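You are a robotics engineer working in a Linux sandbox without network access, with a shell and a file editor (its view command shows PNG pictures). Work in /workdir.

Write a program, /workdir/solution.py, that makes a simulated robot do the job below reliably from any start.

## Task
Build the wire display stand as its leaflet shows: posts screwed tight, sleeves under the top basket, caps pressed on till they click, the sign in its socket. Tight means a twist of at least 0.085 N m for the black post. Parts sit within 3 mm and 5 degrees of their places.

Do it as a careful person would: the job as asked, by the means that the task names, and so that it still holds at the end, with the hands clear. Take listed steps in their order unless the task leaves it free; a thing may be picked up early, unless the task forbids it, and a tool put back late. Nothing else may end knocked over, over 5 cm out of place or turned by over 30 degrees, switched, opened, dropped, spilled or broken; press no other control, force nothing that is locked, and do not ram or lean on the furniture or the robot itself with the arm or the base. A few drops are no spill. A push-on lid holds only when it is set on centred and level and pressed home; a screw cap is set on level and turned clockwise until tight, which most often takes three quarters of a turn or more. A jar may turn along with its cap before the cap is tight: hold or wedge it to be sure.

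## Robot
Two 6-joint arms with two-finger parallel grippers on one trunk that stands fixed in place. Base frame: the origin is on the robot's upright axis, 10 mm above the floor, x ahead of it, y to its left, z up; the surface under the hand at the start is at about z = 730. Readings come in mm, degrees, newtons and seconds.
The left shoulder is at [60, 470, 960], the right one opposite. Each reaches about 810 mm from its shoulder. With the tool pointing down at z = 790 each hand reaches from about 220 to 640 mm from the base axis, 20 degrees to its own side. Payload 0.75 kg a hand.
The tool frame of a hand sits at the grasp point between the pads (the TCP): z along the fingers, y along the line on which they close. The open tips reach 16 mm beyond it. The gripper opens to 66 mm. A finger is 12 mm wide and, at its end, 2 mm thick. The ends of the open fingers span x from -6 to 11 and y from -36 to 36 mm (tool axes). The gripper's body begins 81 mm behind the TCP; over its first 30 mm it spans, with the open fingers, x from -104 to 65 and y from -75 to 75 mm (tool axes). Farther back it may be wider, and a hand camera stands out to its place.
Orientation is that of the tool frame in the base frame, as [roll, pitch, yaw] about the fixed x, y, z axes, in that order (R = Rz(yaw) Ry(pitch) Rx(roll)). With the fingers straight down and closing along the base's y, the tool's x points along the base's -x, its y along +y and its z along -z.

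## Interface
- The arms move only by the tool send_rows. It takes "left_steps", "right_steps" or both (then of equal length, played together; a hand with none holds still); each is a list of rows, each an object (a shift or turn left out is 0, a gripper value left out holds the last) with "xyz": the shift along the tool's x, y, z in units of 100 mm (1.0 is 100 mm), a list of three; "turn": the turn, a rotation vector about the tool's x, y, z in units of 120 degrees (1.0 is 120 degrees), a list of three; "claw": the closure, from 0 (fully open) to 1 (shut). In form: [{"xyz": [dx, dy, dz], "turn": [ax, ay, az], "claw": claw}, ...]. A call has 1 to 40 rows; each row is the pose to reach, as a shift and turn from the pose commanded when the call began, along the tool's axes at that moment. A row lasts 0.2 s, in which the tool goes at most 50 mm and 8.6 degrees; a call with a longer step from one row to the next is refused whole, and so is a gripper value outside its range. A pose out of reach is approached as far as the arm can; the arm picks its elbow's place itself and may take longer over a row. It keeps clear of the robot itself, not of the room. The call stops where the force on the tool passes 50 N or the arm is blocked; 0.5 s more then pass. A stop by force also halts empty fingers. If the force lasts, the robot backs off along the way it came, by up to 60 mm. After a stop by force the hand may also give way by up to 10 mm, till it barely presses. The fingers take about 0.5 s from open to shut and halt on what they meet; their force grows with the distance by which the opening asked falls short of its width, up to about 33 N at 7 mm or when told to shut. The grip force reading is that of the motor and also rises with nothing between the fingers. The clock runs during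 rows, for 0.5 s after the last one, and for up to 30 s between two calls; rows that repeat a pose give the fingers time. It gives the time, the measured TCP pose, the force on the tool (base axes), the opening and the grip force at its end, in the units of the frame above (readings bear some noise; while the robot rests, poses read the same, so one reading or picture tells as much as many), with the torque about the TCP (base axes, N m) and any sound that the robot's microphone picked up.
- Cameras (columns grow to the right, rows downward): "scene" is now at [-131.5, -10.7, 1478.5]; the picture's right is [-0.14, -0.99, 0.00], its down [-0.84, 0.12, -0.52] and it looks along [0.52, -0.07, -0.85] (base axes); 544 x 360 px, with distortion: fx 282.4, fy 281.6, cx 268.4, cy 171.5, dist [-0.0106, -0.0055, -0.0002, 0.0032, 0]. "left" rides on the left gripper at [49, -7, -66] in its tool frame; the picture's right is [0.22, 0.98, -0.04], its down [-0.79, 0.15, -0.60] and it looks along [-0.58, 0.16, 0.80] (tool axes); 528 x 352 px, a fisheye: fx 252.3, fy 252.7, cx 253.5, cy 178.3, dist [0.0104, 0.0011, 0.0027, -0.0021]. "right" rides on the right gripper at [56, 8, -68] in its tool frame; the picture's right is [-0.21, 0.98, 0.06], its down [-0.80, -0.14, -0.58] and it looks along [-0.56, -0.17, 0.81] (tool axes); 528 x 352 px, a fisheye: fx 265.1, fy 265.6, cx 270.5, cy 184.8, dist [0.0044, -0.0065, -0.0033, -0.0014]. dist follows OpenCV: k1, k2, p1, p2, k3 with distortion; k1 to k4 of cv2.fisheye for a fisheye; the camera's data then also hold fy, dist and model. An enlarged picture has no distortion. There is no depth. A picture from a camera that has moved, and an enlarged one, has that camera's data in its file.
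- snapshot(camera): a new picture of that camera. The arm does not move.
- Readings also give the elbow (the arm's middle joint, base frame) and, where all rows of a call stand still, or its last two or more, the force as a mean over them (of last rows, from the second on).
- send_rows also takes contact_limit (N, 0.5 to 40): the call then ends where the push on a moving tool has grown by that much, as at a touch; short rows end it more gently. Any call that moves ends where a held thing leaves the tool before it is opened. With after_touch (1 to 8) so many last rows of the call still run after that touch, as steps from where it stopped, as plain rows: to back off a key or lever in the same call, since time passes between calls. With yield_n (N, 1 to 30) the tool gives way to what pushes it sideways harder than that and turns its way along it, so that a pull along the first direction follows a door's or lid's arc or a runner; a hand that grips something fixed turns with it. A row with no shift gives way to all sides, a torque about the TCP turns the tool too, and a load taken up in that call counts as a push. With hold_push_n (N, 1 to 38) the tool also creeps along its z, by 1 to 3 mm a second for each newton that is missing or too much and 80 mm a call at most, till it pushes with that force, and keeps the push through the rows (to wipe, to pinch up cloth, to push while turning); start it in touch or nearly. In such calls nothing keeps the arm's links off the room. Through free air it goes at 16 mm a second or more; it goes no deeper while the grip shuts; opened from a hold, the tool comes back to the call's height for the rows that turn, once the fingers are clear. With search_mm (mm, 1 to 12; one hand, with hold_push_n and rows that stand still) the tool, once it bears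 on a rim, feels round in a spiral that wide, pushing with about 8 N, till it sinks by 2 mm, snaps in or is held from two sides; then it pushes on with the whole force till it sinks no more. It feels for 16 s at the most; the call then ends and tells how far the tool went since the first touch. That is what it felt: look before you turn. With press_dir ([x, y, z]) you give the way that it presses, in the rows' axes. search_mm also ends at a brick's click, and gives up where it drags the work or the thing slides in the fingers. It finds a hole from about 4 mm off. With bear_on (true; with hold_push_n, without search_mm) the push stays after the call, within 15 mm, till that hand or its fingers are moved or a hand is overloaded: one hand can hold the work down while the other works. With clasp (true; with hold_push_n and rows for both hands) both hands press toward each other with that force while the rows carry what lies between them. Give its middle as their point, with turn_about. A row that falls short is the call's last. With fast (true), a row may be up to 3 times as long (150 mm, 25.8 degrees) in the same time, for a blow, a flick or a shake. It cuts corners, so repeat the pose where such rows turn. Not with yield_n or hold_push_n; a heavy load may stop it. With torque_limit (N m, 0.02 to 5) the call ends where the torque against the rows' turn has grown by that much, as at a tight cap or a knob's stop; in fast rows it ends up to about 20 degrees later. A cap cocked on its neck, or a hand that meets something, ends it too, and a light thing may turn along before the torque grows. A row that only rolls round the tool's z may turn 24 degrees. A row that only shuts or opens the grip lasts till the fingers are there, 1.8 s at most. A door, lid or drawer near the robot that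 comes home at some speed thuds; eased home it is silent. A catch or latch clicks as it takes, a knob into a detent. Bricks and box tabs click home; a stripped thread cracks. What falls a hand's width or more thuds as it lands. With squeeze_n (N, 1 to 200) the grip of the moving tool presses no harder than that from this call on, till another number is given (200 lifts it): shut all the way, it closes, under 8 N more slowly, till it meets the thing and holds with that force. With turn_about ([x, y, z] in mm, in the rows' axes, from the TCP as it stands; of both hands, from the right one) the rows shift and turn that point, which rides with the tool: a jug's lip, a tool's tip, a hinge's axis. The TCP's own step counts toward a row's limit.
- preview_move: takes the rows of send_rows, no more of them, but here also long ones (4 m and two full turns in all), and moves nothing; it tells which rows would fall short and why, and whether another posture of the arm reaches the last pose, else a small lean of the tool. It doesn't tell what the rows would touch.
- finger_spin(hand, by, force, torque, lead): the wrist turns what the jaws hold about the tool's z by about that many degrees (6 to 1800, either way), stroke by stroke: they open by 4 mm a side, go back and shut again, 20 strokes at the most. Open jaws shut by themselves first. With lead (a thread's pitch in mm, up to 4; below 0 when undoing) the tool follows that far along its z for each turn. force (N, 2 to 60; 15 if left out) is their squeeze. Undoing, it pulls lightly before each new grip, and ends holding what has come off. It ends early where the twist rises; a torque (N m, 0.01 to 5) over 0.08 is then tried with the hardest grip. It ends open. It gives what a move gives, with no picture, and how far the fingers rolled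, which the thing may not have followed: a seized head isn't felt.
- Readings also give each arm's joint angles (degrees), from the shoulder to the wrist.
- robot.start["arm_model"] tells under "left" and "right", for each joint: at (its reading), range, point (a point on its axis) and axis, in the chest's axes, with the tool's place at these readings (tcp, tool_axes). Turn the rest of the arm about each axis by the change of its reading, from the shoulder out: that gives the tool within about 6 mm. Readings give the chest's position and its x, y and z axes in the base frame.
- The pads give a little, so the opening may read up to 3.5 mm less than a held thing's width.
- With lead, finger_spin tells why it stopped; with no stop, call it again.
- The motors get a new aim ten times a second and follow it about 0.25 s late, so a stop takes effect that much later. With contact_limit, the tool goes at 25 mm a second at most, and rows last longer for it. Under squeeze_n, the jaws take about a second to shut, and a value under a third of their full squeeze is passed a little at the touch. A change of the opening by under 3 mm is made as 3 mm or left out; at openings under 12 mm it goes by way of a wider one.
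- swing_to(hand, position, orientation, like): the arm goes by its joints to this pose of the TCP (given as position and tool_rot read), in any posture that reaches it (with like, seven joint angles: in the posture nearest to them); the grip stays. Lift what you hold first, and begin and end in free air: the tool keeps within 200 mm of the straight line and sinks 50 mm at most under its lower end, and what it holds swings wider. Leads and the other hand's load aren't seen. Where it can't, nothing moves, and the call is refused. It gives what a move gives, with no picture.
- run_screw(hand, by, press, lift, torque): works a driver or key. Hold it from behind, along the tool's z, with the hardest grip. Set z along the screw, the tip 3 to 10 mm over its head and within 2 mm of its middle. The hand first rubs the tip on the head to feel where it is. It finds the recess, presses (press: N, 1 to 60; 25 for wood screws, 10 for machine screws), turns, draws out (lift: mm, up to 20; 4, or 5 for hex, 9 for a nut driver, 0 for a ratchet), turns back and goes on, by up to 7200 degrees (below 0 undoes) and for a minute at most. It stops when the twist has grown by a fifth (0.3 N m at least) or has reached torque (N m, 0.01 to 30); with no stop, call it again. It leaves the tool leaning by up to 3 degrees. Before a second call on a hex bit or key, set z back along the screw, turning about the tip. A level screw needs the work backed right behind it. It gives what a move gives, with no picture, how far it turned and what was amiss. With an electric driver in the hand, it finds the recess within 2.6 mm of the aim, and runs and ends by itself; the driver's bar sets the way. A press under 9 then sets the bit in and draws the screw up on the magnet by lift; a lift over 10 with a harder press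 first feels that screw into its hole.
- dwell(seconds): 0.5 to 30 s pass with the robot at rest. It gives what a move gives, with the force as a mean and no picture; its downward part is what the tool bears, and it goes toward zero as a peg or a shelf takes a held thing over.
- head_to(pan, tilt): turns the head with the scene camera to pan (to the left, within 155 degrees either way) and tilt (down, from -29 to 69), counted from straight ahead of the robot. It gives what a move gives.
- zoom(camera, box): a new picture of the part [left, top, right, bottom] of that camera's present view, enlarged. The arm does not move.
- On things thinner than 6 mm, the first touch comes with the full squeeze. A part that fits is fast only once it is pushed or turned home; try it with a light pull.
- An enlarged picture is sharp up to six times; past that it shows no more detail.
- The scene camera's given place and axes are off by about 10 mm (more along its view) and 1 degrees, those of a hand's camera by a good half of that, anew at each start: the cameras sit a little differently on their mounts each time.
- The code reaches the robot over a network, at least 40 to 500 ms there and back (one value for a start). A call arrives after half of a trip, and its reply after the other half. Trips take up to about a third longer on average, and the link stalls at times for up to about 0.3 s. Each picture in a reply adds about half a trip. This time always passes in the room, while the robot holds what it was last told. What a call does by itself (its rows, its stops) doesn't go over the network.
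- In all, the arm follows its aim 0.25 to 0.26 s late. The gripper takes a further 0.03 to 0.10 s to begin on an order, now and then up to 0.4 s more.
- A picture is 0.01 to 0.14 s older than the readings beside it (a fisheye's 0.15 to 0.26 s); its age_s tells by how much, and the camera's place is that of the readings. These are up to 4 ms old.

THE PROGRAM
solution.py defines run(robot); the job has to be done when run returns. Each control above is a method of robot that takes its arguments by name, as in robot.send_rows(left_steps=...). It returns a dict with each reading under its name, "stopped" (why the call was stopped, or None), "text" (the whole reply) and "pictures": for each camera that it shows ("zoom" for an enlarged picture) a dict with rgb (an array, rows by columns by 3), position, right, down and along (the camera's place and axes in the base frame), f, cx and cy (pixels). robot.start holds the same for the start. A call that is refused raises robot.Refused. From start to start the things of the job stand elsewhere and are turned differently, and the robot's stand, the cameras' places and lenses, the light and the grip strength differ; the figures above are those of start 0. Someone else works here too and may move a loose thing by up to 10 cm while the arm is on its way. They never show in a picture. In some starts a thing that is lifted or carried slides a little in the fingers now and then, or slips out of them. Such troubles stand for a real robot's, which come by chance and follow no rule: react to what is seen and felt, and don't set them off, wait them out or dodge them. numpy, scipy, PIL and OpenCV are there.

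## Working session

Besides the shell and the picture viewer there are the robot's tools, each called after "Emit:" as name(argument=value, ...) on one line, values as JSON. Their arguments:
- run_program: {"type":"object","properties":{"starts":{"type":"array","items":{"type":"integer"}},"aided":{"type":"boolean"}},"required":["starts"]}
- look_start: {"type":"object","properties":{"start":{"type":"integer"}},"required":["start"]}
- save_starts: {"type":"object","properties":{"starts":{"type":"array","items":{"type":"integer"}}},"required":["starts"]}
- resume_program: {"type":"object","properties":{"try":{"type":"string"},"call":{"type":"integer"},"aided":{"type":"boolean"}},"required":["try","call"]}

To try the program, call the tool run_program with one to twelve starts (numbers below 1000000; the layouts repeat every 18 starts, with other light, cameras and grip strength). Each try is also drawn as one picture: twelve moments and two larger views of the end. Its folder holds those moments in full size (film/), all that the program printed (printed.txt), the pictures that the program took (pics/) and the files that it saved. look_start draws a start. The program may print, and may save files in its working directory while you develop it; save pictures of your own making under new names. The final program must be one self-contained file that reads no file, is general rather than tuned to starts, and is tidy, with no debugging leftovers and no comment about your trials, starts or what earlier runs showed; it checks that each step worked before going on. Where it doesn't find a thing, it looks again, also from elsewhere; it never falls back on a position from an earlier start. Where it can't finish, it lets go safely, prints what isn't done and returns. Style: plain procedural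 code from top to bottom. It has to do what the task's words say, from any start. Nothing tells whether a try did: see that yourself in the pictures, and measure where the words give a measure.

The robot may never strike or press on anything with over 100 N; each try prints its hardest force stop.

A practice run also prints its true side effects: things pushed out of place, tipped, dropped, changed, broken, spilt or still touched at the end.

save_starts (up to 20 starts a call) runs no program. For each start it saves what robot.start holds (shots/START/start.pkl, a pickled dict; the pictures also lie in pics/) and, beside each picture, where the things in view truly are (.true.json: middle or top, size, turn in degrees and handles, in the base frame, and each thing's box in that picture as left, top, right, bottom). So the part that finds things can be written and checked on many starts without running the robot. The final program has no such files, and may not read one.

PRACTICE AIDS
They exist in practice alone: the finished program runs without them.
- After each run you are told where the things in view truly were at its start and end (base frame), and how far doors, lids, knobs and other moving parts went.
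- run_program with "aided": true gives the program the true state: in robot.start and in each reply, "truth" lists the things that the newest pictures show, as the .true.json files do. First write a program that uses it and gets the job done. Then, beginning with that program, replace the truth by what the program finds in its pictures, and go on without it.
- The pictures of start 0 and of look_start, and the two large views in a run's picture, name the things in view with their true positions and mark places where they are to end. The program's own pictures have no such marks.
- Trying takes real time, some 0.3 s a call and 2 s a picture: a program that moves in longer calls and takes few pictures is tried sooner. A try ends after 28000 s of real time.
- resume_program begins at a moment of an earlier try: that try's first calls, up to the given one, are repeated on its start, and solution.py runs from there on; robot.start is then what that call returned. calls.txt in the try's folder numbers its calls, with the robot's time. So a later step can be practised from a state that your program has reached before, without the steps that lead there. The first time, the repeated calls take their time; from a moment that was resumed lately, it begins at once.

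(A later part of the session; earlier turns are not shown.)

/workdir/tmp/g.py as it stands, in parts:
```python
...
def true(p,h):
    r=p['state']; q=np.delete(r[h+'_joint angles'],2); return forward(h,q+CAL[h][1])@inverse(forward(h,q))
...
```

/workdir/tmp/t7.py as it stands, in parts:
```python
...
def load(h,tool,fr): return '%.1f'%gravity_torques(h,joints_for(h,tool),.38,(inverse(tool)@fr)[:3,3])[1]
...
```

```bash
cd /workdir && sed -n 2006,2362p solution.py
```

```text
def locate(job, hand, part):
    """Measure a loose part from two sides; the sign may have slid along its slot."""
    cameras = []
    unsettle(part, 2.5, (20 if part["kind"] == "sign" else 3, 3, 1))
    if not sum(inspect(job, hand, [part], cameras) for _ in range(2)):
        raise Trouble("the %s is not where it was" % part["kind"])


def around(frame, *half):
    return apply(frame, grid(*[(-size, size) for size in half]))


# ---------------------------------------------------------------- taking things and setting them down

THICKNESS = {"post": 15.9, "sleeve": 21.2, "cap": 21.6, "sign": 4.0, "tongue": 20.0, "base": 15.6, "basket": 3.6}


def is_gripping(job, hand, kind):
    return job[hand]["width"] > max(THICKNESS[kind] * job["scale"] - 4, 2.4 if kind == "basket" else 1.0)


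def check_grip(job, hand):
    kind = job[hand]["load"]["kind"]
    if not is_gripping(job, hand, kind):
        raise Trouble("the %s has slipped from the %s hand" % (kind, hand))


def slide_to(job, hand, tool, step=5.0):
    if not glide(job, hand, tool, step):
        raise Trouble("the %s hand was stopped" % hand)


def leaned(hand, tool, degrees):
    """The tool's pose with the fingers turned outward, which lets the arm reach farther."""
    outward = rot_z(bearing(hand, tool[:3, 3]))
    return pose(outward @ rot_y(-degrees) @ outward.T @ tool[:3, :3], tool[:3, 3])


def pose_above(job, hand, tool, least):
    """The tool's pose lifted as far as is easy, and about by the given height at least; it leans if the arm is too short."""
    lean, extra = grid((0, 6, 12, 18, 26), (30, 20, 10, 0, -5, -10)).T
    tools = shift(np.outer(least + extra, UP)) @ leaned(hand, tool, lean)
    q = joints_for(hand, tools)
    if np.isnan(q).all():
        raise Trouble("the %s hand cannot reach far enough" % hand)
    easy = (q[:, 2] > 30) & (free_room(job, hand, q, hand_balls(job, hand), obstacles(job)) > 6)
    return tools[np.argmax((easy | (extra <= 0)) & ~np.isnan(q[:, 0]))]


def come_above(job, hand, tool, least):
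    travel(job, hand, joints_for(hand, pose_above(job, hand, tool, least)))


def rise(job, hand, least):
    """Lift a hand straight up from its work, leaning it a little if it must."""
    tool = true_tool(job, hand)
    try:
        goal = pose_above(job, hand, tool, least)
    except Trouble:
        goal = shift(least * UP) @ tool
    slide_to(job, hand, goal, 6.0)


def is_screened(job, hand, thing, tool):
    """Whether the sign hides a thing from the camera of a hand that is about to come down on it."""
    camera = apply(shift(LIFT[thing["kind"]] * UP) @ tool @ job[hand]["mount"], ORIGIN)
    sight = np.insert(np.linspace(camera, outer_points(job, thing).mean(0), 20), 3, np.linspace(2, 10, 20), axis=1)
    return thing["kind"] in ROUND and ball_gaps(sight, thing_prisms(job, "sign", things_of(job, "sign")[0]["pose"])).min() < 0


def close_in(job, hand, thing, tool, lift, up=UP):
    """Bring open fingers down round a thing, looking on the way. Returns the tool's pose, fitted to the thing."""
    kind, planned = grip_of(thing, tool), thing["pose"]
    pads = pads_of(kind)
    spot = apply(inverse(planned) @ tool, pads)
    any_turn_fits = kind in ROUND and abs(planned[2, 2]) > 0.7
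    in_sight = kind != "sign" and not is_screened(job, hand, thing, tool)
    come_above(job, hand, shift(lift * (up - UP)) @ tool, lift)
    for height in (0.9 * LIFT[kind], 0.0):
        if not look(job, [hand], [thing], outer_points(job, thing))[0] and not height and in_sight:
            raise Trouble("the %s is not where it was" % thing["kind"])
        turn = rot_z(0.0 if any_turn_fits else pose_gap(thing["pose"], planned)[5])
        goal = pose(turn @ tool[:3, :3], apply(thing["pose"], spot)) @ shift(-pads)
        tips = apply(goal, grid((-3, 8), np.array([-0.5, 0.5]) * OPENING[kind], (16,)))
        floor = job["table"] + BOARD_TOP * (off_board(job, tips) < -3) + (-2.5 if kind == "tongue" else 0.5)
        goal[2, 3] += max(np.max(floor - tips[:, 2]), 0) * (not any_turn_fits)
        if height:
            slide_to(job, hand, shift(height * up) @ goal)
    settle(job, hand, shift(0.85 * LIFT[kind] * up) @ goal, pads, 2.0, 5.0)
    slide_to(job, hand, goal, 4.0)
    gap = settle(job, hand, goal, pads, 1.2, 6.0 if kind == "tongue" else 1.5)
    if length(gap * [1, 1, {"base": 0.7, "post": 0.7, "tongue": 0.4}.get(kind, 1)]) > 3.5:
        raise Trouble("the %s hand does not get round the %s" % (hand, kind))
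    return goal


def grip(job, hand, thing, goal):
    """Shut the fingers on a thing, and note how it should now lie between them."""
    kind = grip_of(thing, goal)
    pads = pads_of(kind)
    off = (apply(inverse(true_tool(job, hand)) @ goal, pads) - pads) * [1, 0, 1]
    by_flange = kind == "sleeve" and goal[:3, 2] @ thing["pose"][:3, 2] > -0.3
    if set_grip(job, hand, 0.0) > THICKNESS[kind] * job["scale"] + 3 + 6 * by_flange or not is_gripping(job, hand, kind):
        raise Trouble("the %s hand does not get hold of the %s (%.1f mm)" % (hand, kind, job[hand]["width"]))
    held = shift(off - pads) @ inverse(goal) @ thing["pose"]
    axis = held[:3, {"tongue": 0, "sign": 1}.get(kind, 2)]
    squared = rot_of(np.degrees(np.cross(axis, unit(axis * ([0, 1, 0] if thing["kind"] == "sign" else [1, kind not in ROUND, 1])))))
    thing.update(state="held", held=pose(squared, pads) @ held)
    thing["doubt"] = doubt_of((1.0, 2.0, 1.0), (1.2, 0.7, 1.2), shift(-pads) @ thing["held"])
    thing["as gripped"] = {key: thing[key] for key in ("held", "doubt")}
    job[hand]["load"] = thing


def take_hold(job, hand, thing, tool):
    job["at hand"] = thing
    thing.update(home=thing["pose"], corner=None)
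    park(job, OTHER[hand])
    if is_screened(job, hand, thing, tool):
        locate(job, hand, thing)
        tool = shift(pose_gap(thing["pose"], thing["home"])[:3]) @ tool
    set_grip(job, hand, OPENING[grip_of(thing, tool)])
    unsettle(thing, (2.5, 2.5, 1.5) if thing["kind"] in WANTED else (0.5, 0.5, 1.0), (3, 3, 1.5))
    grip(job, hand, thing, close_in(job, hand, thing, tool, lift_of(job, thing["kind"], thing["pose"])))


def take(job, hand, thing, tool):
    """Grip a thing and lift it. The sign is leant toward the board's middle as it comes, else the board may hang on its tongue."""
    lift = lift_of(job, thing["kind"], thing["pose"])
    take_hold(job, hand, thing, tool)
    if thing["kind"] == "sign" and off_board(job, thing["pose"][:3, 3]) < 0 and tilt_of(thing["pose"]) < 15:
        frame = carried(job, hand)["pose"] @ shift(10 * UP)
        side = np.sign(apply(inverse(frame), job["board"]["pose"][:3, 3])[1])
        leant = pose(rot_z(yaw_of(frame)) @ rot_x(-4 * side), frame[:3, 3] + 4 * UP)
        slide_to(job, hand, leant @ inverse(frame) @ true_tool(job, hand), 1.5)
    rise(job, hand, lift)
    check_grip(job, hand)


def let_go(job, hand, state):
    thing = job[hand]["load"]
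    set_pose(job, thing, true_tool(job, hand) @ thing["held"])
    thing["state"] = state
    job[hand]["load"] = None
    set_grip(job, hand, OPENING[grip_of(thing, true_tool(job, hand))])


def pass_on(job, giver):
    """Hand the sign to the other hand."""
    taker, sign = OTHER[giver], carried(job, giver)
    kind = grip_of(sign, true_tool(job, giver))
    if kind == "tongue":
        unsettle(sign, (3, 0, 3), 0.0)
        look(job, [giver], [sign], outer_points(job, sign))
    cost, giving, taking = plan_passing(job, kind, giver, sign["held"][None], seat_costs(job, "sign"), obstacles(job))[0]
    if cost == np.inf:
        raise Trouble("the sign cannot be handed over")
    taken = inverse(taking) @ giving @ sign["held"]
    park(job, taker)
    travel(job, giver, joints_for(giver, giving))
    settle(job, giver, giving, within=2.0, height=2.0)
    check_grip(job, giver)
    unsettle(carried(job, giver), 2.5, 2.0, giving)
    if kind == "tongue":
        inspect(job, taker, [sign], [])
    set_grip(job, taker, OPENING["sign"])
    goal = close_in(job, taker, sign, sign["pose"] @ inverse(taken), LIFT["sign"], sign["pose"][:3, 2])
    grip(job, taker, sign, goal)
    job[giver]["load"] = None
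    set_grip(job, giver, OPENING[kind])
    tool = true_tool(job, giver)
    slide_to(job, giver, shift(LIFT[kind] * (-tool[:3, 2] if kind == "tongue" else UP)) @ tool)
    check_grip(job, taker)


def leaving_costs(job, hand, frames, lift, prisms, askew=np.eye(4)):
    """The twins of these poses, and the cost of leaving the load at each as the hand holds it."""
    thing = job[hand]["load"]
    twins = (frames[..., None, :, :] @ twins_of(thing["kind"])).reshape(-1, 4, 4)
    return twins, stance_costs(job, hand, thing["kind"], twins, askew @ thing["held"], lift - 8, prisms, -3.0)


def stance_for(job, hand, frames, lift, prisms, slack=0):
    """The twin of these poses in which the hand can best leave its load, and the tool's turn if it had better come askew."""
    kind, tips = job[hand]["load"]["kind"], np.linspace(-1, 1, 7) * (slack + 10) if slack else np.zeros(1)
    turns = pose(rot_y(tips), pads_of(kind)) @ shift(-pads_of(kind))
    twins, costs = zip(*[leaving_costs(job, hand, frames, lift, prisms, askew) for askew in turns])
    costs = np.array(costs) + 7 * np.sqrt(np.abs(tips) / (slack + 10))[:, None]
    if costs.min(initial=np.inf) == np.inf:
        raise Trouble("the %s hand cannot set the %s down as it holds it" % (hand, kind))
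    tip, twin = np.unravel_index(np.argmin(costs + variety(job, costs.shape[1])), costs.shape)
    return twins[tip][twin], turns[tip]


def put(job, hand, spots):
    """Set the load down, the basket on the base and any other on the table, and see where it stands."""
    thing, base = job[hand]["load"], job["base"]
    kind = thing["kind"]
    park(job, OTHER[hand])
    look(job, [hand], [thing], outer_points(job, carried(job, hand)))
    spot, askew = stance_for(job, hand, spots, LIFT[kind], obstacles(job), SLACK.get(kind, 0))
    place = inverse(base["pose"]) @ spot
    come_above(job, hand, spot @ inverse(askew @ thing["held"]), LIFT[kind])
    check_grip(job, hand)
    things = [thing] + [base] * (kind == "basket")
    unsettle(base, (0.2, 0.2, 0.7), (2, 2, 1))
    if not look(job, [hand], things, outer_points(job, carried(job, hand)))[1:].all() and not job["attempt"]:
        raise Trouble("the base is not where it was")
    spot = base["pose"] @ place
    tool = spot @ inverse(askew @ thing["held"])
    slide_to(job, hand, shift(16 * UP) @ tool)
    settle(job, hand, shift(15 * UP) @ tool, within=2.0, height=4.0, tries=4)
    glide(job, hand, shift(-1.5 * UP) @ tool, 2.5, learn=False)
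    let_go(job, hand, "parked" if kind == "basket" else "loose")
    thing.update(pose=spot, doubt=doubt_of((1.0, 1.0, 2.0), (3, 3, 1.5)))
    rise(job, hand, LIFT[kind])
    if not look(job, [hand], [thing], outer_points(job, thing))[0] and kind != "sign":
        raise Trouble("the %s does not stand where it was put" % kind)


def empty_hands(job):
    """Put down what a hand still holds."""
    for hand in HANDS:
        thing = job[hand]["load"]
        if thing and thing["kind"] in ROUND:
            prisms = obstacles(job) + later_obstacles(job, thing["kind"])
            spots, room = table_spots(job, thing["kind"], grid(np.arange(320, 600, 28), np.arange(-400, 460, 28), (0,)), prisms)
            by_its_top = thing["held"][2, 2] < -0.4
            put(job, hand, spots[room > min(25, room.max() - 10)] if by_its_top else lying_spots(job, thing["kind"], prisms))
        elif thing:
            put(job, hand, job["base"]["pose"] @ job["parking"] if thing is job["basket"] else thing["home"])


def drag_by(job, thing, way):
    """Slide the board or the holder a little along the table, by a part that stands in it. Returns how far that part went."""
    kind = thing["kind"]
    tools = thing["pose"] @ twins_of(kind)[:, None] @ inverse(holds_of(job, kind)[0])
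    costs = np.array([hold_costs(job, hand, kind, thing["pose"], obstacles(job, [thing]))
                      + hold_costs(job, hand, kind, shift(way) @ thing["pose"], obstacles(job, things_of(job, kind)))
                      - 12 * (tools[..., :3, 1] @ unit(way)) ** 2 for hand in HANDS])
    if costs.min() == np.inf:
        raise Trouble("no hand can push the %s aside" % kind)
    side, twin, hold = np.unravel_index(costs.argmin(), costs.shape)
    hand = HANDS[side]
    take_hold(job, hand, thing, tools[twin, hold])
    job[hand]["load"], thing["state"] = None, "loose"
    start = true_tool(job, hand)
    glide(job, hand, shift(way + UP) @ start, 3.0, learn=False)
    settle(job, hand, shift(way + UP) @ start, within=2.5, height=3.0, tries=2)
    went = pose_gap(true_tool(job, hand), start)[:3] * [1, 1, 0]
    thing["pose"] = shift(went) @ thing["pose"]
    set_grip(job, hand, OPENING[kind])
    rise(job, hand, LIFT[kind])
    return went


# ---------------------------------------------------------------- putting parts on the stand

PROBE = {"post": 6.0, "sleeve": 6.0, "cap": 5.0, "basket": 8.0, "sign": 5.0}
SEARCH_STEP = {"post": 0.7, "sleeve": 0.55, "cap": 0.5, "basket": 1.0, "sign": 0.3}
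LEVER = {"basket": 1.5, "sign": 0.15}
SIGN_PLAY = doubt_of((3.5, 1.0, 1.0), (1.0, 0.7, 2.0), shift(-9 * UP))
MOST_OVERHANG = 2.8
SHOULDER_DOWN = np.eye(6)[1]
LOOSE_HOLD = 21.0
PROOF_TWIST = 0.095     # N m that a post has to stand; 0.085 are asked


def watch(job, hand, thing, target, drop):
    """Bring a hand's camera to see the other hand's work from the side, clear of its way down. Tells whether it found a place."""
    set_grip(job, hand, FULL_OPENING)
    distances = (260, 300, 340) if thing["kind"] == "basket" else (130, 160, 200, 250, 300)
    q, cameras = viewpoints(job, hand, target, distances, (-60, -30, 0, 30, 60), 18.0, job["things"])
    clear = gap_to_other_arm(job, hand, q, hand_balls(job, hand), drop) > 15
    if not clear.any():
        return False
    q, cameras, worker = q[clear], cameras[clear], OTHER[hand]
    sight = np.linspace(target + 22 * unit(cameras - target), cameras, 24, axis=1)
    balls = placed_balls(true_tool(job, worker), hand_balls(job, worker, job[worker]["width"]))
    blocked = np.minimum((length(sight[:, :, None] - balls[:, :3]) - balls[:, 3]).min((1, 2)),
                         ball_gaps(np.insert(sight[:, 2:], 3, 0.0, axis=-1), obstacles(job)).min(-1))
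    lens, mount = dict(job[hand]["lens"], width=FULL_OPENING), job[hand]["mount"]
    above = project(lens, apply(inverse(forward(hand, q) @ mount), target + np.outer((10, 25, 45), UP)))
    behind_fingers = sample(hidden_pixels(lens, mount), above, 255).sum(-1) / 255
    ways = unit(cameras - target)
    own_way = unit(apply(true_tool(job, worker) @ job[worker]["mount"], ORIGIN) - target)
    cost = (length(cameras - target) / 80 + np.maximum(14 - blocked, 0) / 4 + 2 * (ways @ own_way) ** 2 + behind_fingers
            + 6 * (ways[:, 2] - 0.6) ** 2 + posture_cost(q) / 4 + askance_cost(cameras, [thing]))
    travel(job, hand, q[np.argmin(cost + variety(job, len(q)))])
    return True


def insert(job, hand, corner=0):
    """Lower the load onto its seat: at each rim line it up by sight, feel whether it sinks, and try close by till it does."""
    thing = job[hand]["load"]
    kind, thing["corner"] = thing["kind"], corner
    base, job["heard"] = job["basket" if kind == "sign" else "base"], ""
    rims = np.array([ENTRY[kind]] + [SLEEVE_TOP - FLANGE] * (kind == "basket")) * job["scale"]
    park(job, OTHER[hand])
    look(job, [hand], [thing], outer_points(job, carried(job, hand)))
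    prisms = obstacles(job) if kind == "post" else later_obstacles(job, kind, (), corner if kind in ROUND else None)
    check_grip(job, hand)
    place = inverse(base["pose"]) @ stance_for(job, hand, seat(job, kind, corner), rims[0] + LOOK_GAP, prisms)[0]

    def tool_at(height, aside=(0, 0)):
        return base["pose"] @ shift([*aside, height]) @ place @ inverse(thing["held"])

    def offset():
        return apply(inverse(base["pose"]) @ true_tool(job, hand) @ thing["held"], ORIGIN) - place[:3, 3]

    def see(hands, load_too=True):
        size = {"basket": (120, 70, 25), "sign": (45, 10, 40), "post": (25, 25, 60)}.get(kind, (18, 18, 45))
        seen = look(job, hands, [thing, base], around(base["pose"] @ place @ shift(rims[0] * UP), *size))
        if not seen[1] or (load_too and not seen[0]):
            raise Trouble("the %s or the stand is not to be seen where it should be" % kind)

    def sinks(rim, aside):
        check_grip(job, hand)
        see(eyes)
        mouth = thing["held"][:3, 3]
        glide(job, hand, tool_at(rim + 3.5, aside), 3.0, mouth)
        if kind not in ROUND:
            see(eyes)
        settle(job, hand, tool_at(rim + 3, aside), mouth, 0.7 * SEARCH_STEP[kind], 1.2, 8, LEVER.get(kind, 0.0))
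        nudge(job, hand, pose_gap(tool_at(rim - PROBE[kind], aside), true_tool(job, hand), mouth), mouth, LEVER.get(kind, 0.0), False, 4)
        if offset()[2] < rim - 0.5 * PROBE[kind]:
            see(eyes)
        return offset()[2] < rim - 0.5 * PROBE[kind] and length(offset()[:2]) < (3 if kind == "post" else 5)

    come_above(job, hand, tool_at(rims[0]), LOOK_GAP)
    eyes = [hand] + [OTHER[hand]] * watch(job, OTHER[hand], carried(job, hand), apply(base["pose"] @ place, rims[0] * UP), offset()[2])
    unsettle(base, (0.2, 0.2, 0.7), (2, 2, 1))
    see(eyes, False)
    glide(job, hand, tool_at(rims[0] + LOOK_GAP - 3), 3.0)
    for rim in rims:
        for attempt in range(16):
            aside = SEARCH_STEP[kind] * np.sqrt(max(attempt - 1, 0) * (1 + job["attempt"] % 2)) * rot_z(137.5 * attempt)[:2, 0]
            aside[1] *= 1 + attempt / 10 * (kind == "sign")
            if sinks(rim, aside):
                break
            glide(job, hand, shift((rim + 10 - offset()[2]) * UP) @ true_tool(job, hand), 4.0, learn=False)
        else:
            raise Trouble("the %s does not go onto its seat" % kind)
    if kind not in ("post", "cap"):
        glide(job, hand, tool_at(rim - 18 if kind == "sleeve" else -1, aside), 2.5, thing["held"][:3, 3], learn=False)
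    if kind == "sign" and len(eyes) > 1:
        unsettle(thing, 0.0, (0, 4, 0))
        see(eyes[1:])
        if abs(offset()[1] - 0.4) > 2.8:
            rise(job, hand, LIFT[kind])
            raise Trouble("the sign has gone down beside its socket")
    let_go(job, hand, "placed")
    thing["pose"] = base["pose"] @ place if kind == "sleeve" else thing["pose"]
    rise(job, hand, rims[0] + 10 if kind == "basket" else LIFT[kind])
    thing["doubt"] = SIGN_PLAY if kind == "sign" else doubt_of(1.5, (1.0, 1.0, 2.0))
    unsettle(base, (0.1, 0.1, 0.5), (1.5, 1.5, 0.5))
    see(eyes)
```

```bash
cd /workdir && sed -n 2553,2990p solution.py
```

```text
# ---------------------------------------------------------------- finding things again

def find_shelf(job, shelf, reach):
    """Search for a shelf round the place where it was; the basket may also have come down askew. Tells whether it was found."""
    hand, kind, state, rods = nearer_hand(job, shelf), shelf["kind"], shelf["state"], rods_of(job, shelf["kind"])
    heights = job["table"] + np.array([0, 20, 40]) if state == "lost" else shelf["pose"][2, 3:]
    levels = pose(rot_z(yaw_of(shelf["pose"])), np.outer(heights, UP) + shelf["pose"][:3, 3] * [1, 1, 0])
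    set_grip(job, hand, FULL_OPENING)
    face(job, hand, levels[0, :3, 3], 1.5 * reach + np.array([220, 260, 310]), things=job["things"])
    pic = take_picture(job, hand, around(levels[0], 130 + reach, 130 + reach, 0))
    others = [job["base"]] if kind == "basket" else in_state([job["basket"]], "held")
    hidden, levels = covered_by(job, pic, others * (state != "parked")), inverse(pic["pose"]) @ levels
    fits = [fit_shelf(job, pic, kind, search_level(pic, rods, level, some, 15 + some / 4, hidden), (3, 2, 1.5, 1.5), hidden, 0.15)
            for level in levels for some in (12, reach)]
    if kind == "basket" and state != "parked":
        x, y, turn = grid(*[np.arange(-reach, reach + 1, 8)] * 2, np.arange(-36, 37, 6)).T
        guesses = np.vstack(levels[:, None] @ pose(rot_z(turn), np.stack([x, y, 0 * x], -1)))
        frames = [fit["pose"] for fit in fits] + [search_shelf(pic, rods, guesses, hidden, (6, 5, 4, 3, 2.5, 2, 1.5))]
        fits += [fit_shelf(job, pic, kind, frame, hidden=hidden) for frame in frames]
    fit = max(fits, key=lambda fit: fit["share"])
    frame, former = pic["pose"] @ fit["pose"], shelf["pose"]
    if fit["share"] < 0.35:
        return False
    set_pose(job, shelf, frame if kind == "basket" else pose(rot_z(yaw_of(frame)), [*frame[:2, 3], job["table"]]))
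    shelf["doubt"] = doubt_of(1.0, 3.0) if kind == "basket" else doubt_of((0.3, 0.3, 1.0), (3, 3, 1.5))
    seen = look(job, [hand], [shelf], outer_points(job, shelf))[0]
    if not seen:
        set_pose(job, shelf, former)
    elif kind == "basket":
        on_base = inverse(job["base"]["pose"]) @ shelf["pose"]
        shelf["state"] = "parked" if length(on_base[:2, 3]) < 70 and on_base[2, 3] > 30 and tilt_of(on_base) < 5 else "loose"
    return seen


def resting_poses(job, part):
    """The ways in which a part may stand or lie where it is."""
    frame = part["pose"]
    centre = outer_points(job, part).mean(0)
    rots = [frame[:3, :3]]
    if part["kind"] == "sleeve" and part["state"] != "loose":
        return seat(job, "sleeve", part["corner"]) @ shift(np.outer(np.arange(0, ENTRY["sleeve"], 10), UP))
    if is_fallen_sign(part):
        return frame @ pose(rot_x(np.arange(-20, 21, 10)), SIGN_TOP * UP) @ shift(-SIGN_TOP * UP)
    if part["kind"] == "sign" and part["state"] == "loose":
        slide, tip = np.vstack([grid(np.arange(-30, 31, 10), (0,)), grid((-20, 0, 20), (-38, -19, 19, 38))]).T
        return frame @ pose(rot_y(tip), np.outer(slide, [1, 0, 0]) + PLATE_FOOT * UP) @ shift(-PLATE_FOOT * UP)
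    if part["kind"] == "post" and tilt_of(frame) > 45:
        rots.append(frame[:3, :3] @ rot_x(180.0))
    if part["kind"] in ("sleeve", "cap") and part["state"] == "loose":
        rots = [np.eye(3), rot_x(180.0), *rot_z(np.arange(0, 360, 30)) @ rot_x(90.0 + 9 * (part["kind"] == "sleeve"))]
    return pose(np.array(rots), centre) @ shift(-apply(inverse(frame), centre))


def identify(job, part):
    """Look closely at a part's place from two sides, and find how it stands or lies. If it is not there, it is lost."""
    hand, state, frames, points = nearer_hand(job, part), part["state"], resting_poses(job, part), outer_points(job, part)
    set_grip(job, hand, FULL_OPENING)
    cameras, pics, choices = [], [], []
    for _ in range(2):
        cameras.append(face(job, hand, points.mean(0), close_distances(points), cameras, [part]))
        pics.append(take_picture(job, hand, points))
    part["state"] = "lost"
    for frame in frames:
        middle = shift(-apply(inverse(frame), points.mean(0)))
        first = measure(job, pics[0], dict(part, pose=frame), doubt_of(3.0 if abs(frame[2, 2]) > 0.7 else 9.0, 4.0, middle))
        second = measure(job, pics[1], dict(part, pose=first["pose"]), doubt_of(3.0, 2.5, middle))
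        choices.append((np.mean([fit["share"] * (fit["count"] > 20) for fit in (first, second)]) + 0.02 * frame[2, 2], second["pose"]))
    share, frame = max(choices, key=lambda choice: choice[0])
    if share > (0.6 if part["kind"] in ("sleeve", "cap") else 0.45):
        part.update(state=state, pose=frame, doubt=doubt_of(2.0, 1.5))
        observe(job, pics, [part])


def search_table(job):
    """Survey the table anew, and have a close look at each part that turns up in a new place."""
    sure = [(part["kind"], part["pose"]) for part in in_state(things_of(job, *WANTED), "loose")]
    last_seen = np.mean([part["pose"][:2, 3] for part in in_state(job["things"], "lost")], axis=0)
    places = np.vstack([places_to_see(job), np.clip(last_seen + grid((-50, 50), (-50, 50)), (330, job["corner"][1, 3] + 60), (680, 500))])
    views, cameras, ruled_out = [], [], {kind: [] for kind in WANTED}
    for turn in range(6):
        if turn % 2 == 0:
            draw_back(job)
            job["surveyed"] = False
            views += look_over(job, places, cameras)
            job["surveyed"] = True
        read_views(job, views, ruled_out)
        for part in in_state(things_of(job, *WANTED), "loose"):
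            same = [frame for kind, frame in sure if kind == part["kind"] and length(frame[:3, 3] - part["pose"][:3, 3]) < 5]
            if same:
                part["pose"] = same[0]
                continue
            identify(job, part)
            if part["state"] == "lost":
                ruled_out[part["kind"]].append(part["pose"])
            else:
                sure.append((part["kind"], part["pose"]))
        if not in_state(job["things"], "lost"):
            return
    raise Trouble("the %s is nowhere to be seen" % in_state(job["things"], "lost")[0]["kind"])


def draw_back(job):
    """Bring both hands clear of the work. They keep what they carry, and let go of all else."""
    for hand in HANDS:
        thing = job[hand]["load"]
        job[hand]["push"] = 0.0
        if thing:
            set_grip(job, hand, 0.0)
        if thing is job["base"]:
            let_go(job, hand, "loose")
        elif thing and not is_gripping(job, hand, thing["kind"]):
            let_go(job, hand, "lost")
        elif not thing and job[hand]["asked"] <= LOOSE_HOLD:
            set_grip(job, hand, job[hand]["width"] + 12)
    for hand in sorted(HANDS, key=lambda hand: bool(job[hand]["load"])):
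        for _ in range(3):
            if clearance(job, hand, true_joints(job, hand), hand_balls(job, hand), obstacles(job)) < 7:
                rise(job, hand, 22.0)
        park(job, hand)


def recover(job):
    """After a step has gone wrong, draw back and see how things stand now."""
    job["surveyed"] = job["begun"]
    draw_back(job)
    if not job["begun"]:
        return
    for shelf in [job["base"]] + in_state([job["basket"]], "loose", "parked", "lost"):
        if not find_shelf(job, shelf, 120):
            raise Trouble("the %s is nowhere to be seen" % shelf["kind"])
    part = job["at hand"]
    if part["kind"] == "sign" and part["state"] == "held":
        part.update(part["as gripped"])
    if part["kind"] in WANTED and part["state"] == "lost" and part["corner"] is not None:
        part.update(state="placed", pose=seat(job, part["kind"], part["corner"]))
    if part["kind"] in WANTED and part["state"] in ("loose", "placed", "seated"):
        identify(job, part)
    if in_state(job["things"], "lost"):
        empty_hands(job)
        search_table(job)


# ---------------------------------------------------------------- the steps of the job

def check_parts(job):
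    """Have a closer look at the sign, which the hands pass closely, and at the small parts that showed but faintly."""
    for part in in_state(things_of(job, "sign", "sleeve", "cap"), "loose"):
        if part["kind"] == "sign" or part["likeness"] < 0.7:
            identify(job, part)
    if in_state(job["things"], "lost"):
        search_table(job)


def make_room(job):
    """Choose the work place. If the posts' holder leaves none, push its near end a little aside."""
    if choose_work_place(job, 6.0):
        return
    if not job.get("made room"):
        posts = sorted(things_of(job, "post"), key=lambda post: post["pose"][0, 3])
        drag_by(job, posts[1], 53 * unit(np.cross(UP, posts[-1]["pose"][:3, 3] - posts[0]["pose"][:3, 3])))
        job["made room"] = True
        park(job, "left")
        for post in posts:
            post["state"] = "lost"
        search_table(job)
    if not choose_work_place(job, 2.5):
        raise Trouble("there is no place for the base where the hands reach all its corners")


def relay(job, thing, plan):
    if plan["cost"] == np.inf:
        raise Trouble("no hand can move the %s as it has to" % thing["kind"])
    take(job, plan["hand"], thing, plan["tool"])
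    put(job, plan["hand"], plan["spot"])


def park_basket(job):
    """The basket lies where the hands reach best, so it is laid across the base, clear of the studs, till its turn comes."""
    base, basket = job["base"], job["basket"]
    empty_hands(job)
    for _ in range(3):
        studs = placed_balls(base["pose"], np.insert(CORNERS + UP * STUD_FOOT, 3, 0.0, axis=1) * job["scale"])
        if basket["state"] == "parked" and ball_gaps(studs, thing_prisms(job, "basket", basket["pose"])).min() > 25:
            job["parking"] = inverse(base["pose"]) @ basket["pose"]
            return
        plan = plan_parking(job)
        job["parking"] = inverse(base["pose"]) @ plan["spot"]
        relay(job, basket, plan)
    raise Trouble("the basket does not stay across the base")


def shift_board(job, way):
    """Slide the board by the sign that stands in it; the parts on it go along."""
    sign = things_of(job, "sign")[0]
    riders = [part for part in in_state(things_of(job, "sleeve", "cap"), "loose") if off_board(job, part["pose"][:3, 3]) < -3]
    locate(job, nearer_hand(job, sign), sign)
    went = drag_by(job, sign, way)
    for thing in riders + [job["board"]]:
        thing["pose"] = shift(went) @ thing["pose"]
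    for part in riders:
        unsettle(part, 0.0, (4, 4, 0))
    job["board shift"] = job["board shift"] + went


def move_parts(job, reserved, is_in_way):
    """Carry the small parts that are in the way to free spots outside the reserved room."""
    for kind in ("sleeve", "cap"):
        for part, corner, _ in pairings(job, kind):
            if is_in_way(part, ball_gaps(placed_balls(part["pose"], thing_balls(job, kind)), reserved).min()):
                relay(job, part, plan_relay(job, part, seat_costs(job, kind, corner), reserved + base_lane(job)))


def base_lane(job):
    """The room that the base needs on its way to its work place."""
    if job["base"]["state"] == "fitted":
        return []
    walk = plan_slide(job, obstacles(job, things_of(job, "base", "basket", "sleeve", "cap")))["walk"]
    return [one for frame in [*walk[::3], job["work"]] for one in thing_prisms(job, "basket", frame)]


def taking_cost(job, part, later=False):
    prisms = later_obstacles(job, part["kind"], [part]) if later else obstacles(job, [part])
    return least_costs(job, part["kind"], part["pose"], prisms).min()


def is_covered(job, part):
    """Whether the sign, with the board in its own place, keeps the hands from a part behind it."""
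    sign = things_of(job, "sign")[0]
    frame = shift(-job["board shift"]) @ sign["pose"]
    prisms = obstacles(job, [part, sign]) + thing_prisms(job, "sign", frame)
    is_behind = 0 < part["pose"][0, 3] - frame[0, 3] < 130 and not is_fallen_sign(sign)
    return is_behind and least_costs(job, part["kind"], part["pose"], prisms).min() > 2 * RELAY_COST


def uncover_parts(job):
    """Draw the board forward till the parts behind the sign can be taken out, and push it back."""
    empty_hands(job)
    sign, board = things_of(job, "sign")[0], job["board"]
    way = -42 * unit(sign["pose"][:3, 1] * [1, 1, 0] * np.sign(sign["pose"][0, 1]))
    for _ in range(3):
        covered = [part for part in in_state(things_of(job, "sleeve", "cap"), "loose") if is_covered(job, part)]
        if not covered:
            break
        lane = [box_in(shift(step) @ board["pose"], (0, 0), board["boxes"][0][1], 0, 0, 12) for step in (way, -job["board shift"])]
        if length(job["board shift"]) < 60 and max(taking_cost(job, part) for part in covered) > 2 * RELAY_COST:
            move_parts(job, lane, lambda part, gap: gap < 0 and off_board(job, part["pose"][:3, 3]) > -3
                       and off_board(job, part["pose"][:3, 3] - way) < off_board(job, part["pose"][:3, 3]) - 2)
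            shift_board(job, way)
        else:
            move_parts(job, lane, lambda part, gap: any(part is one for one in covered))
    if job["board shift"].any():
        shift_board(job, -job["board shift"])
        job["board shift"] = ORIGIN


def drag_base(job):
    """Draw the base toward its work place by one corner; at that reach it is too heavy to lift."""
    base, basket = job["base"], job["basket"]
    plan = plan_slide(job, obstacles(job, [base, basket]))
    if plan["cost"] == np.inf:
        raise Trouble("the base cannot be slid to its work place")
    hand = plan["hand"]
    take_hold(job, hand, base, plan["tool"])
    joints = [true_joints(job, hand)]
    for tool in plan["path"][1:] @ inverse(base["held"]):
        tool[2, 3] = true_tool(job, hand)[2, 3] + 1.0
        joints += straight_joints(hand, joints[-1], tool, 6.0)
    if not follow(job, hand, joints[1:], learn=False):
        raise Trouble("the base is stuck")
    lead = np.zeros(3)
    for _ in range(4):
        missing = pose_gap(tool, true_tool(job, hand), pads_of("base"))[:3] * [1, 1, 0]
        if length(missing) > 2.5:
            lead += unit(missing) * min(length(missing), 5.0)
            glide(job, hand, shift(lead) @ tool, 4.0, learn=False)
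    let_go(job, hand, "loose")
    rise(job, hand, LIFT["base"])
    if not (find_shelf(job, base, 48) and find_shelf(job, basket, 48)):
        raise Trouble("the base is not where it was slid to")


def slide_base(job):
    """Clear the base's way and bring it to its work place, in as many goes as it takes."""
    base = job["base"]
    for go in range(10):
        park_basket(job)
        if off_work_place(job, base["pose"]) < 6 + 1.5 * go and upright_costs(job, base["pose"]).min(0).max() < np.inf:
            base["state"], job["work"] = "fitted", base["pose"]
            return
        move_parts(job, base_lane(job), lambda part, gap: gap < 8 or taking_cost(job, part, True) > taking_cost(job, part) + RELAY_COST)
        drag_base(job)
    raise Trouble("the base does not come to its work place")


def lay_out_parts(job):
    """Move the small parts that could not be carried to the stand from where they are."""
    empty_hands(job)
    for kind in ("sleeve", "cap"):
        for part, corner, cost in pairings(job, kind):
            if cost > 1.5 * RELAY_COST:
                plan = plan_relay(job, part, seat_costs(job, kind, corner))
                if plan["cost"] < cost - 2:
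                    relay(job, part, plan)


def slide_sign(job, sign):
    """Slide the sign a little along its slot, away from the side table, which gives the hand more room."""
    along = unit(sign["pose"][:3, 0] * [1, 1, 0] * np.sign(sign["pose"][1, 0]))
    way = min((26 if job["attempt"] else 20) - pose_gap(sign["pose"], job["board"]["pose"])[:3] @ along, 25)
    if way > 5:
        drag_by(job, sign, way * along)
    locate(job, nearer_hand(job, sign), sign)


def fetch(job, kind, corner):
    """Get a part for this corner in hand, by way of a spot on the table if need be; one that sits askew there comes first."""
    parts = things_of(job, kind)
    astray = [part for part in in_state(parts, "loose") if length(pose_gap(part["pose"], seat(job, kind, corner))[:2]) < 15]
    thing = (astray + parts)[0]
    if kind in ROUND and not astray:
        thing = next(part for part, paired, _ in pairings(job, kind) if paired == corner)
    job["at hand"] = thing
    if kind == "sign":
        locate(job, nearer_hand(job, thing), thing)
    onward = seat_costs(job, kind, corner if kind in ROUND else None)
    for _ in range(5):
        plan = plan_fetch(job, thing, onward, obstacles(job, [thing] + [job["board"]] * is_fallen_sign(thing)), kind == "sign")
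        if plan["cost"] < np.inf:
            take(job, plan["hand"], thing, plan["tool"])
            return
        if kind in ("sleeve", "cap") and is_covered(job, thing):
            uncover_parts(job)
        elif kind in ROUND:
            relay(job, thing, plan_relay(job, thing, onward))
        elif kind == "sign" and not is_fallen_sign(thing):
            slide_sign(job, thing)
    raise Trouble("no hand can bring the %s to the stand" % kind)


def loaded_hand(job):
    return next(hand for hand in HANDS if job[hand]["load"])


def fit_part(job, kind, corner=0):
    """Bring a part to its seat and make it fast, going on from wherever an earlier attempt has left it."""
    parts = things_of(job, kind)
    if kind in ROUND and job["attempt"] % 2 == 0:
        empty_hands(job)
    if not in_state(parts, "held", "placed", "seated"):
        fetch(job, kind, corner)
    if in_state(parts, "held"):
        for limit in (15, 30) if kind == "sign" else ():
            if leaving_costs(job, loaded_hand(job), seat(job, kind), ENTRY[kind] + LOOK_GAP, obstacles(job))[1].min() > limit:
                pass_on(job, loaded_hand(job))
        insert(job, loaded_hand(job), corner)
    thing = in_state(parts, "placed", "seated")[0]
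    if thing["state"] == "placed" and not is_on_seat(job, thing, 3.5 * (kind in ("post", "cap", "sign"))):
        thing["state"] = "loose"
        raise Trouble("the %s has not come onto its seat" % kind)
    thing["state"] = "seated"
    if kind == "post":
        screw_in(job, thing)
    if kind == "cap":
        press_home(job, thing)
    if kind == "sign" and overhang(job, thing) > MOST_OVERHANG:
        set_upright(job, thing)
    if not is_on_seat(job, thing):
        raise Trouble("the %s does not sit right" % kind)
    thing.update(state="fitted", pose=seat(job, kind, corner) if kind in ROUND else thing["pose"])


# ---------------------------------------------------------------- the whole job

ATTEMPTS = 6
STEPS = [("find how the arms and cameras stand", calibrate, ()), ("find the parts", survey, ()),
         ("check the parts", check_parts, ()), ("choose the work place", make_room, ()), ("lay the basket aside", park_basket, ()),
         ("free the parts behind the sign", uncover_parts, ()), ("bring the base to the work place", slide_base, ()),
         ("lay out the small parts", lay_out_parts, ())]
STEPS += [("fit %s %d" % (kind, count + 1) if kind in ROUND else "fit the " + kind, fit_part, (kind, corner))
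          for kind in ("post", "sleeve", "basket", "cap", "sign") for count, corner in enumerate(CORNER_ORDER[:WANTED.get(kind, 1)])]


def new_job(robot):
    """All that is known of the arms and the things. A thing is lost, loose, held, parked, placed, seated or fitted."""
    kinds = ["base", "basket"] + [kind for kind, count in WANTED.items() for _ in range(count)]
    things = [{"kind": kind, "pose": np.eye(4), "doubt": doubt_of(0.3, 1.0), "corner": None,
               "state": "lost" if kind in WANTED else "loose"} for kind in kinds]
    job = {"robot": robot, "things": things, "base": things[0], "basket": things[1], "at hand": things[0], "fixtures": [],
           "views": [], "surveyed": False, "begun": False, "corner": shift([290.0, -200.0, 0.0]),
           "board shift": ORIGIN, "attempt": 0, "chance": np.random.default_rng(4), "unsure": []}
    for hand in HANDS:
        job[hand] = {"way": np.zeros(6), "sag": np.zeros(6), "friction": np.zeros(6), "load": None, "asked": FULL_OPENING}
    note_readings(job, robot.start)
    for hand in HANDS:
        pic = robot.start["pictures"][hand]
        axes = Rotation.from_matrix(np.array([pic["right"], pic["down"], pic["along"]]).T).as_matrix()
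        job[hand].update(lens=pic, told_mount=inverse(job[hand]["read"]) @ pose(axes, pic["position"]), aim=job[hand]["q"])
    unknowns = np.zeros(len(FIRST_DOUBT))
    unknowns[[FIRST_UNKNOWN["scale"], FIRST_UNKNOWN["table"]]] = 0.96, 738.0
    use_unknowns(job, unknowns)
    return job


def succeeds(job, action, *details):
    """Do something, and say what went wrong if it cannot be done."""
    try:
        action(job, *details)
        return True
    except (Trouble, job["robot"].Refused, ValueError) as trouble:
        print("Setback: %s." % trouble)
        return False


def carry_out(job, steps):
    """Take the steps in turn, each again after a setback. Returns those that are left undone."""
    for number, (text, step, details) in enumerate(steps):
        for attempt in range(ATTEMPTS):
            job["attempt"] = attempt
            if (not attempt or succeeds(job, recover)) and succeeds(job, step, *details):
                break
        else:
            succeeds(job, draw_back)
            succeeds(job, empty_hands)
            return steps[number:]
    return []


def run(robot):
    job = new_job(robot)
    undone = carry_out(job, STEPS)
    for _ in range(3):
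        if succeeds(job, draw_back):
            break
    for doubt in job["unsure"]:
        print("Not sure: %s." % doubt)
    print("Not done: %s." % "; ".join(text for text, _, _ in undone) if undone else "The stand is built.")
```

```bash
cd /workdir && python - <<'E'
import json,glob,os
for s in sorted(os.listdir('shots'),key=lambda x:int(x) if x.isdigit() else -1):
    fs=glob.glob(f'shots/{s}/**/*.true.json',recursive=True)
    d={}
    for f in fs:
        t=json.load(open(f))
        items=t if isinstance(t,list) else t.get('things',t)
        for it in (items if isinstance(items,list) else items.values()):
            if isinstance(it,dict) and it.get('name') in('price sign','stand base','top basket','cork parts board'):
                d[it['name']]=it.get('turn',it.get('turned'))
    print(s,d)
print(json.dumps(t)[:600])
E
grep -h "truly, at the end" runs/0[45]*/*.txt 2>/dev/null | head -2 | cut -c1-200; ls runs/057_* -d | head -20; ls
```

```text
0 {'stand base': None, 'top basket': None, 'price sign': None, 'cork parts board': None}
1 {'stand base': None, 'top basket': None, 'price sign': None, 'cork parts board': None}
2 {'stand base': None, 'top basket': None, 'price sign': None, 'cork parts board': None}
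3 {'stand base': None, 'top basket': None, 'price sign': None, 'cork parts board': None}
4 {'stand base': None, 'top basket': None, 'price sign': None, 'cork parts board': None}
5 {'stand base': None, 'top basket': None, 'price sign': None}
6 {'stand base': None, 'top basket': None, 'price sign': None, 'cork parts board': None}
7 {'stand base': None, 'top basket': None, 'price sign': None, 'cork parts board': None}
8 {'stand base': None, 'top basket': None, 'price sign': None}
9 {'stand base': None, 'top basket': None, 'price sign': None, 'cork parts board': None}
10 {'stand base': None, 'top basket': None, 'price sign': None}
11 {'stand base': None, 'top basket': None, 'price sign': None}
12 {'stand base': None, 'top basket': None, 'price sign': None}
13 {'stand base': None, 'top basket': None, 'price sign': None}
14 {'stand base': None, 'top basket': None, 'price sign': None, 'cork parts board': None}
15 {'stand base': None, 'top basket': None, 'price sign': None, 'cork parts board': None}
16 {'stand base': None, 'top basket': None, 'price sign': None}
17 {'stand base': None, 'top basket': None, 'price sign': None, 'cork parts board': None}
18 {'stand base': None, 'top basket': None, 'price sign': None}
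19 {'stand base': None, 'top basket': None, 'price sign': None, 'cork parts board': None}
20 {'stand base': None, 'top basket': None, 'price sign': None, 'cork parts board': None}
21 {'stand base': None, 'top basket': None, 'price sign': None, 'cork parts board': None}
22 {'stand base': None, 'top basket': None, 'price sign': None, 'cork parts board': None}
23 {'stand base': None, 'top basket': None, 'price sign': None}
24 {'stand base': None, 'top basket': None, 'price sign': None}
25 {'stand base': None, 'top basket': None, 'price sign': None, 'cork parts board': None}
26 {'stand base': None, 'top basket': None, 'price sign': None, 'cork parts board': None}
27 {'stand base': None, 'top basket': None, 'price sign': None, 'cork parts board': None}
28 {'stand base': None, 'top basket': None, 'price sign': None, 'cork parts board': None}
29 {'stand base': None, 'top basket': None, 'price sign': None}
30 {'stand base': None, 'top basket': None, 'price sign': None, 'cork parts board': None}
31 {'stand base': None, 'top basket': None, 'price sign': None, 'cork parts board': None}
32 {'stand base': None, 'top basket': None, 'price sign': None, 'cork parts board': None}
33 {'stand base': None, 'top basket': None, 'price sign': None, 'cork parts board': None}
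34 {'stand base': None, 'top basket': None, 'price sign': None, 'cork parts board': None}
35 {'stand base': None, 'top basket': None, 'price sign': None}
42 {'stand base': None, 'top basket': None, 'price sign': None, 'cork parts board': None}
53 {'stand base': None, 'top basket': None, 'price sign': None, 'cork parts board': None}
{"time_s": 0.0, "things": [{"name": "stand base", "centre": [577.0, 52.0, 778.0], "size": [240.0, 143.0, 65.0], "yaw": -85.0, "tilt": 0, "foot_top_z": [746.0, 811.0], "box": [124, 198, 275, 307]}, {"name": "top basket", "centre": [389.0, 58.0, 757.0], "size": [241.0, 143.0, 23.0], "yaw": 88.0, "tilt": 0, "foot_top_z": [746.0, 769.0], "box": [115, 20, 349, 209]}, {"name": "price sign", "centre": [544.0, -185.0, 786.0], "size": [97.0, 4.0, 74.0], "yaw": -95.0, "tilt": 2, "foot_top_z": [750.0, 823.0], "box": [14, 154, 74, 195]}, {"name": "tapered sleeve", "centre": [496.0, -172.0, 762.0], "size":
runs/057_start179
runs/057_start184
runs/057_start185
runs/057_start186
runs/057_start189
runs/057_start191
runs/057_start192
runs/057_start193
runs/057_start195
runs/057_start197
runs/057_start198
runs/057_start199
both.sh
build.sh
devtools.py
exp
final.sh
mk.py
old
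pics
runs
sheet.py
shots
solution.py
solution_061.py
src
src_045b
src_046
src_047
src_049
src_055
src_057
src_061
start0
tmp
tools_log.py
```

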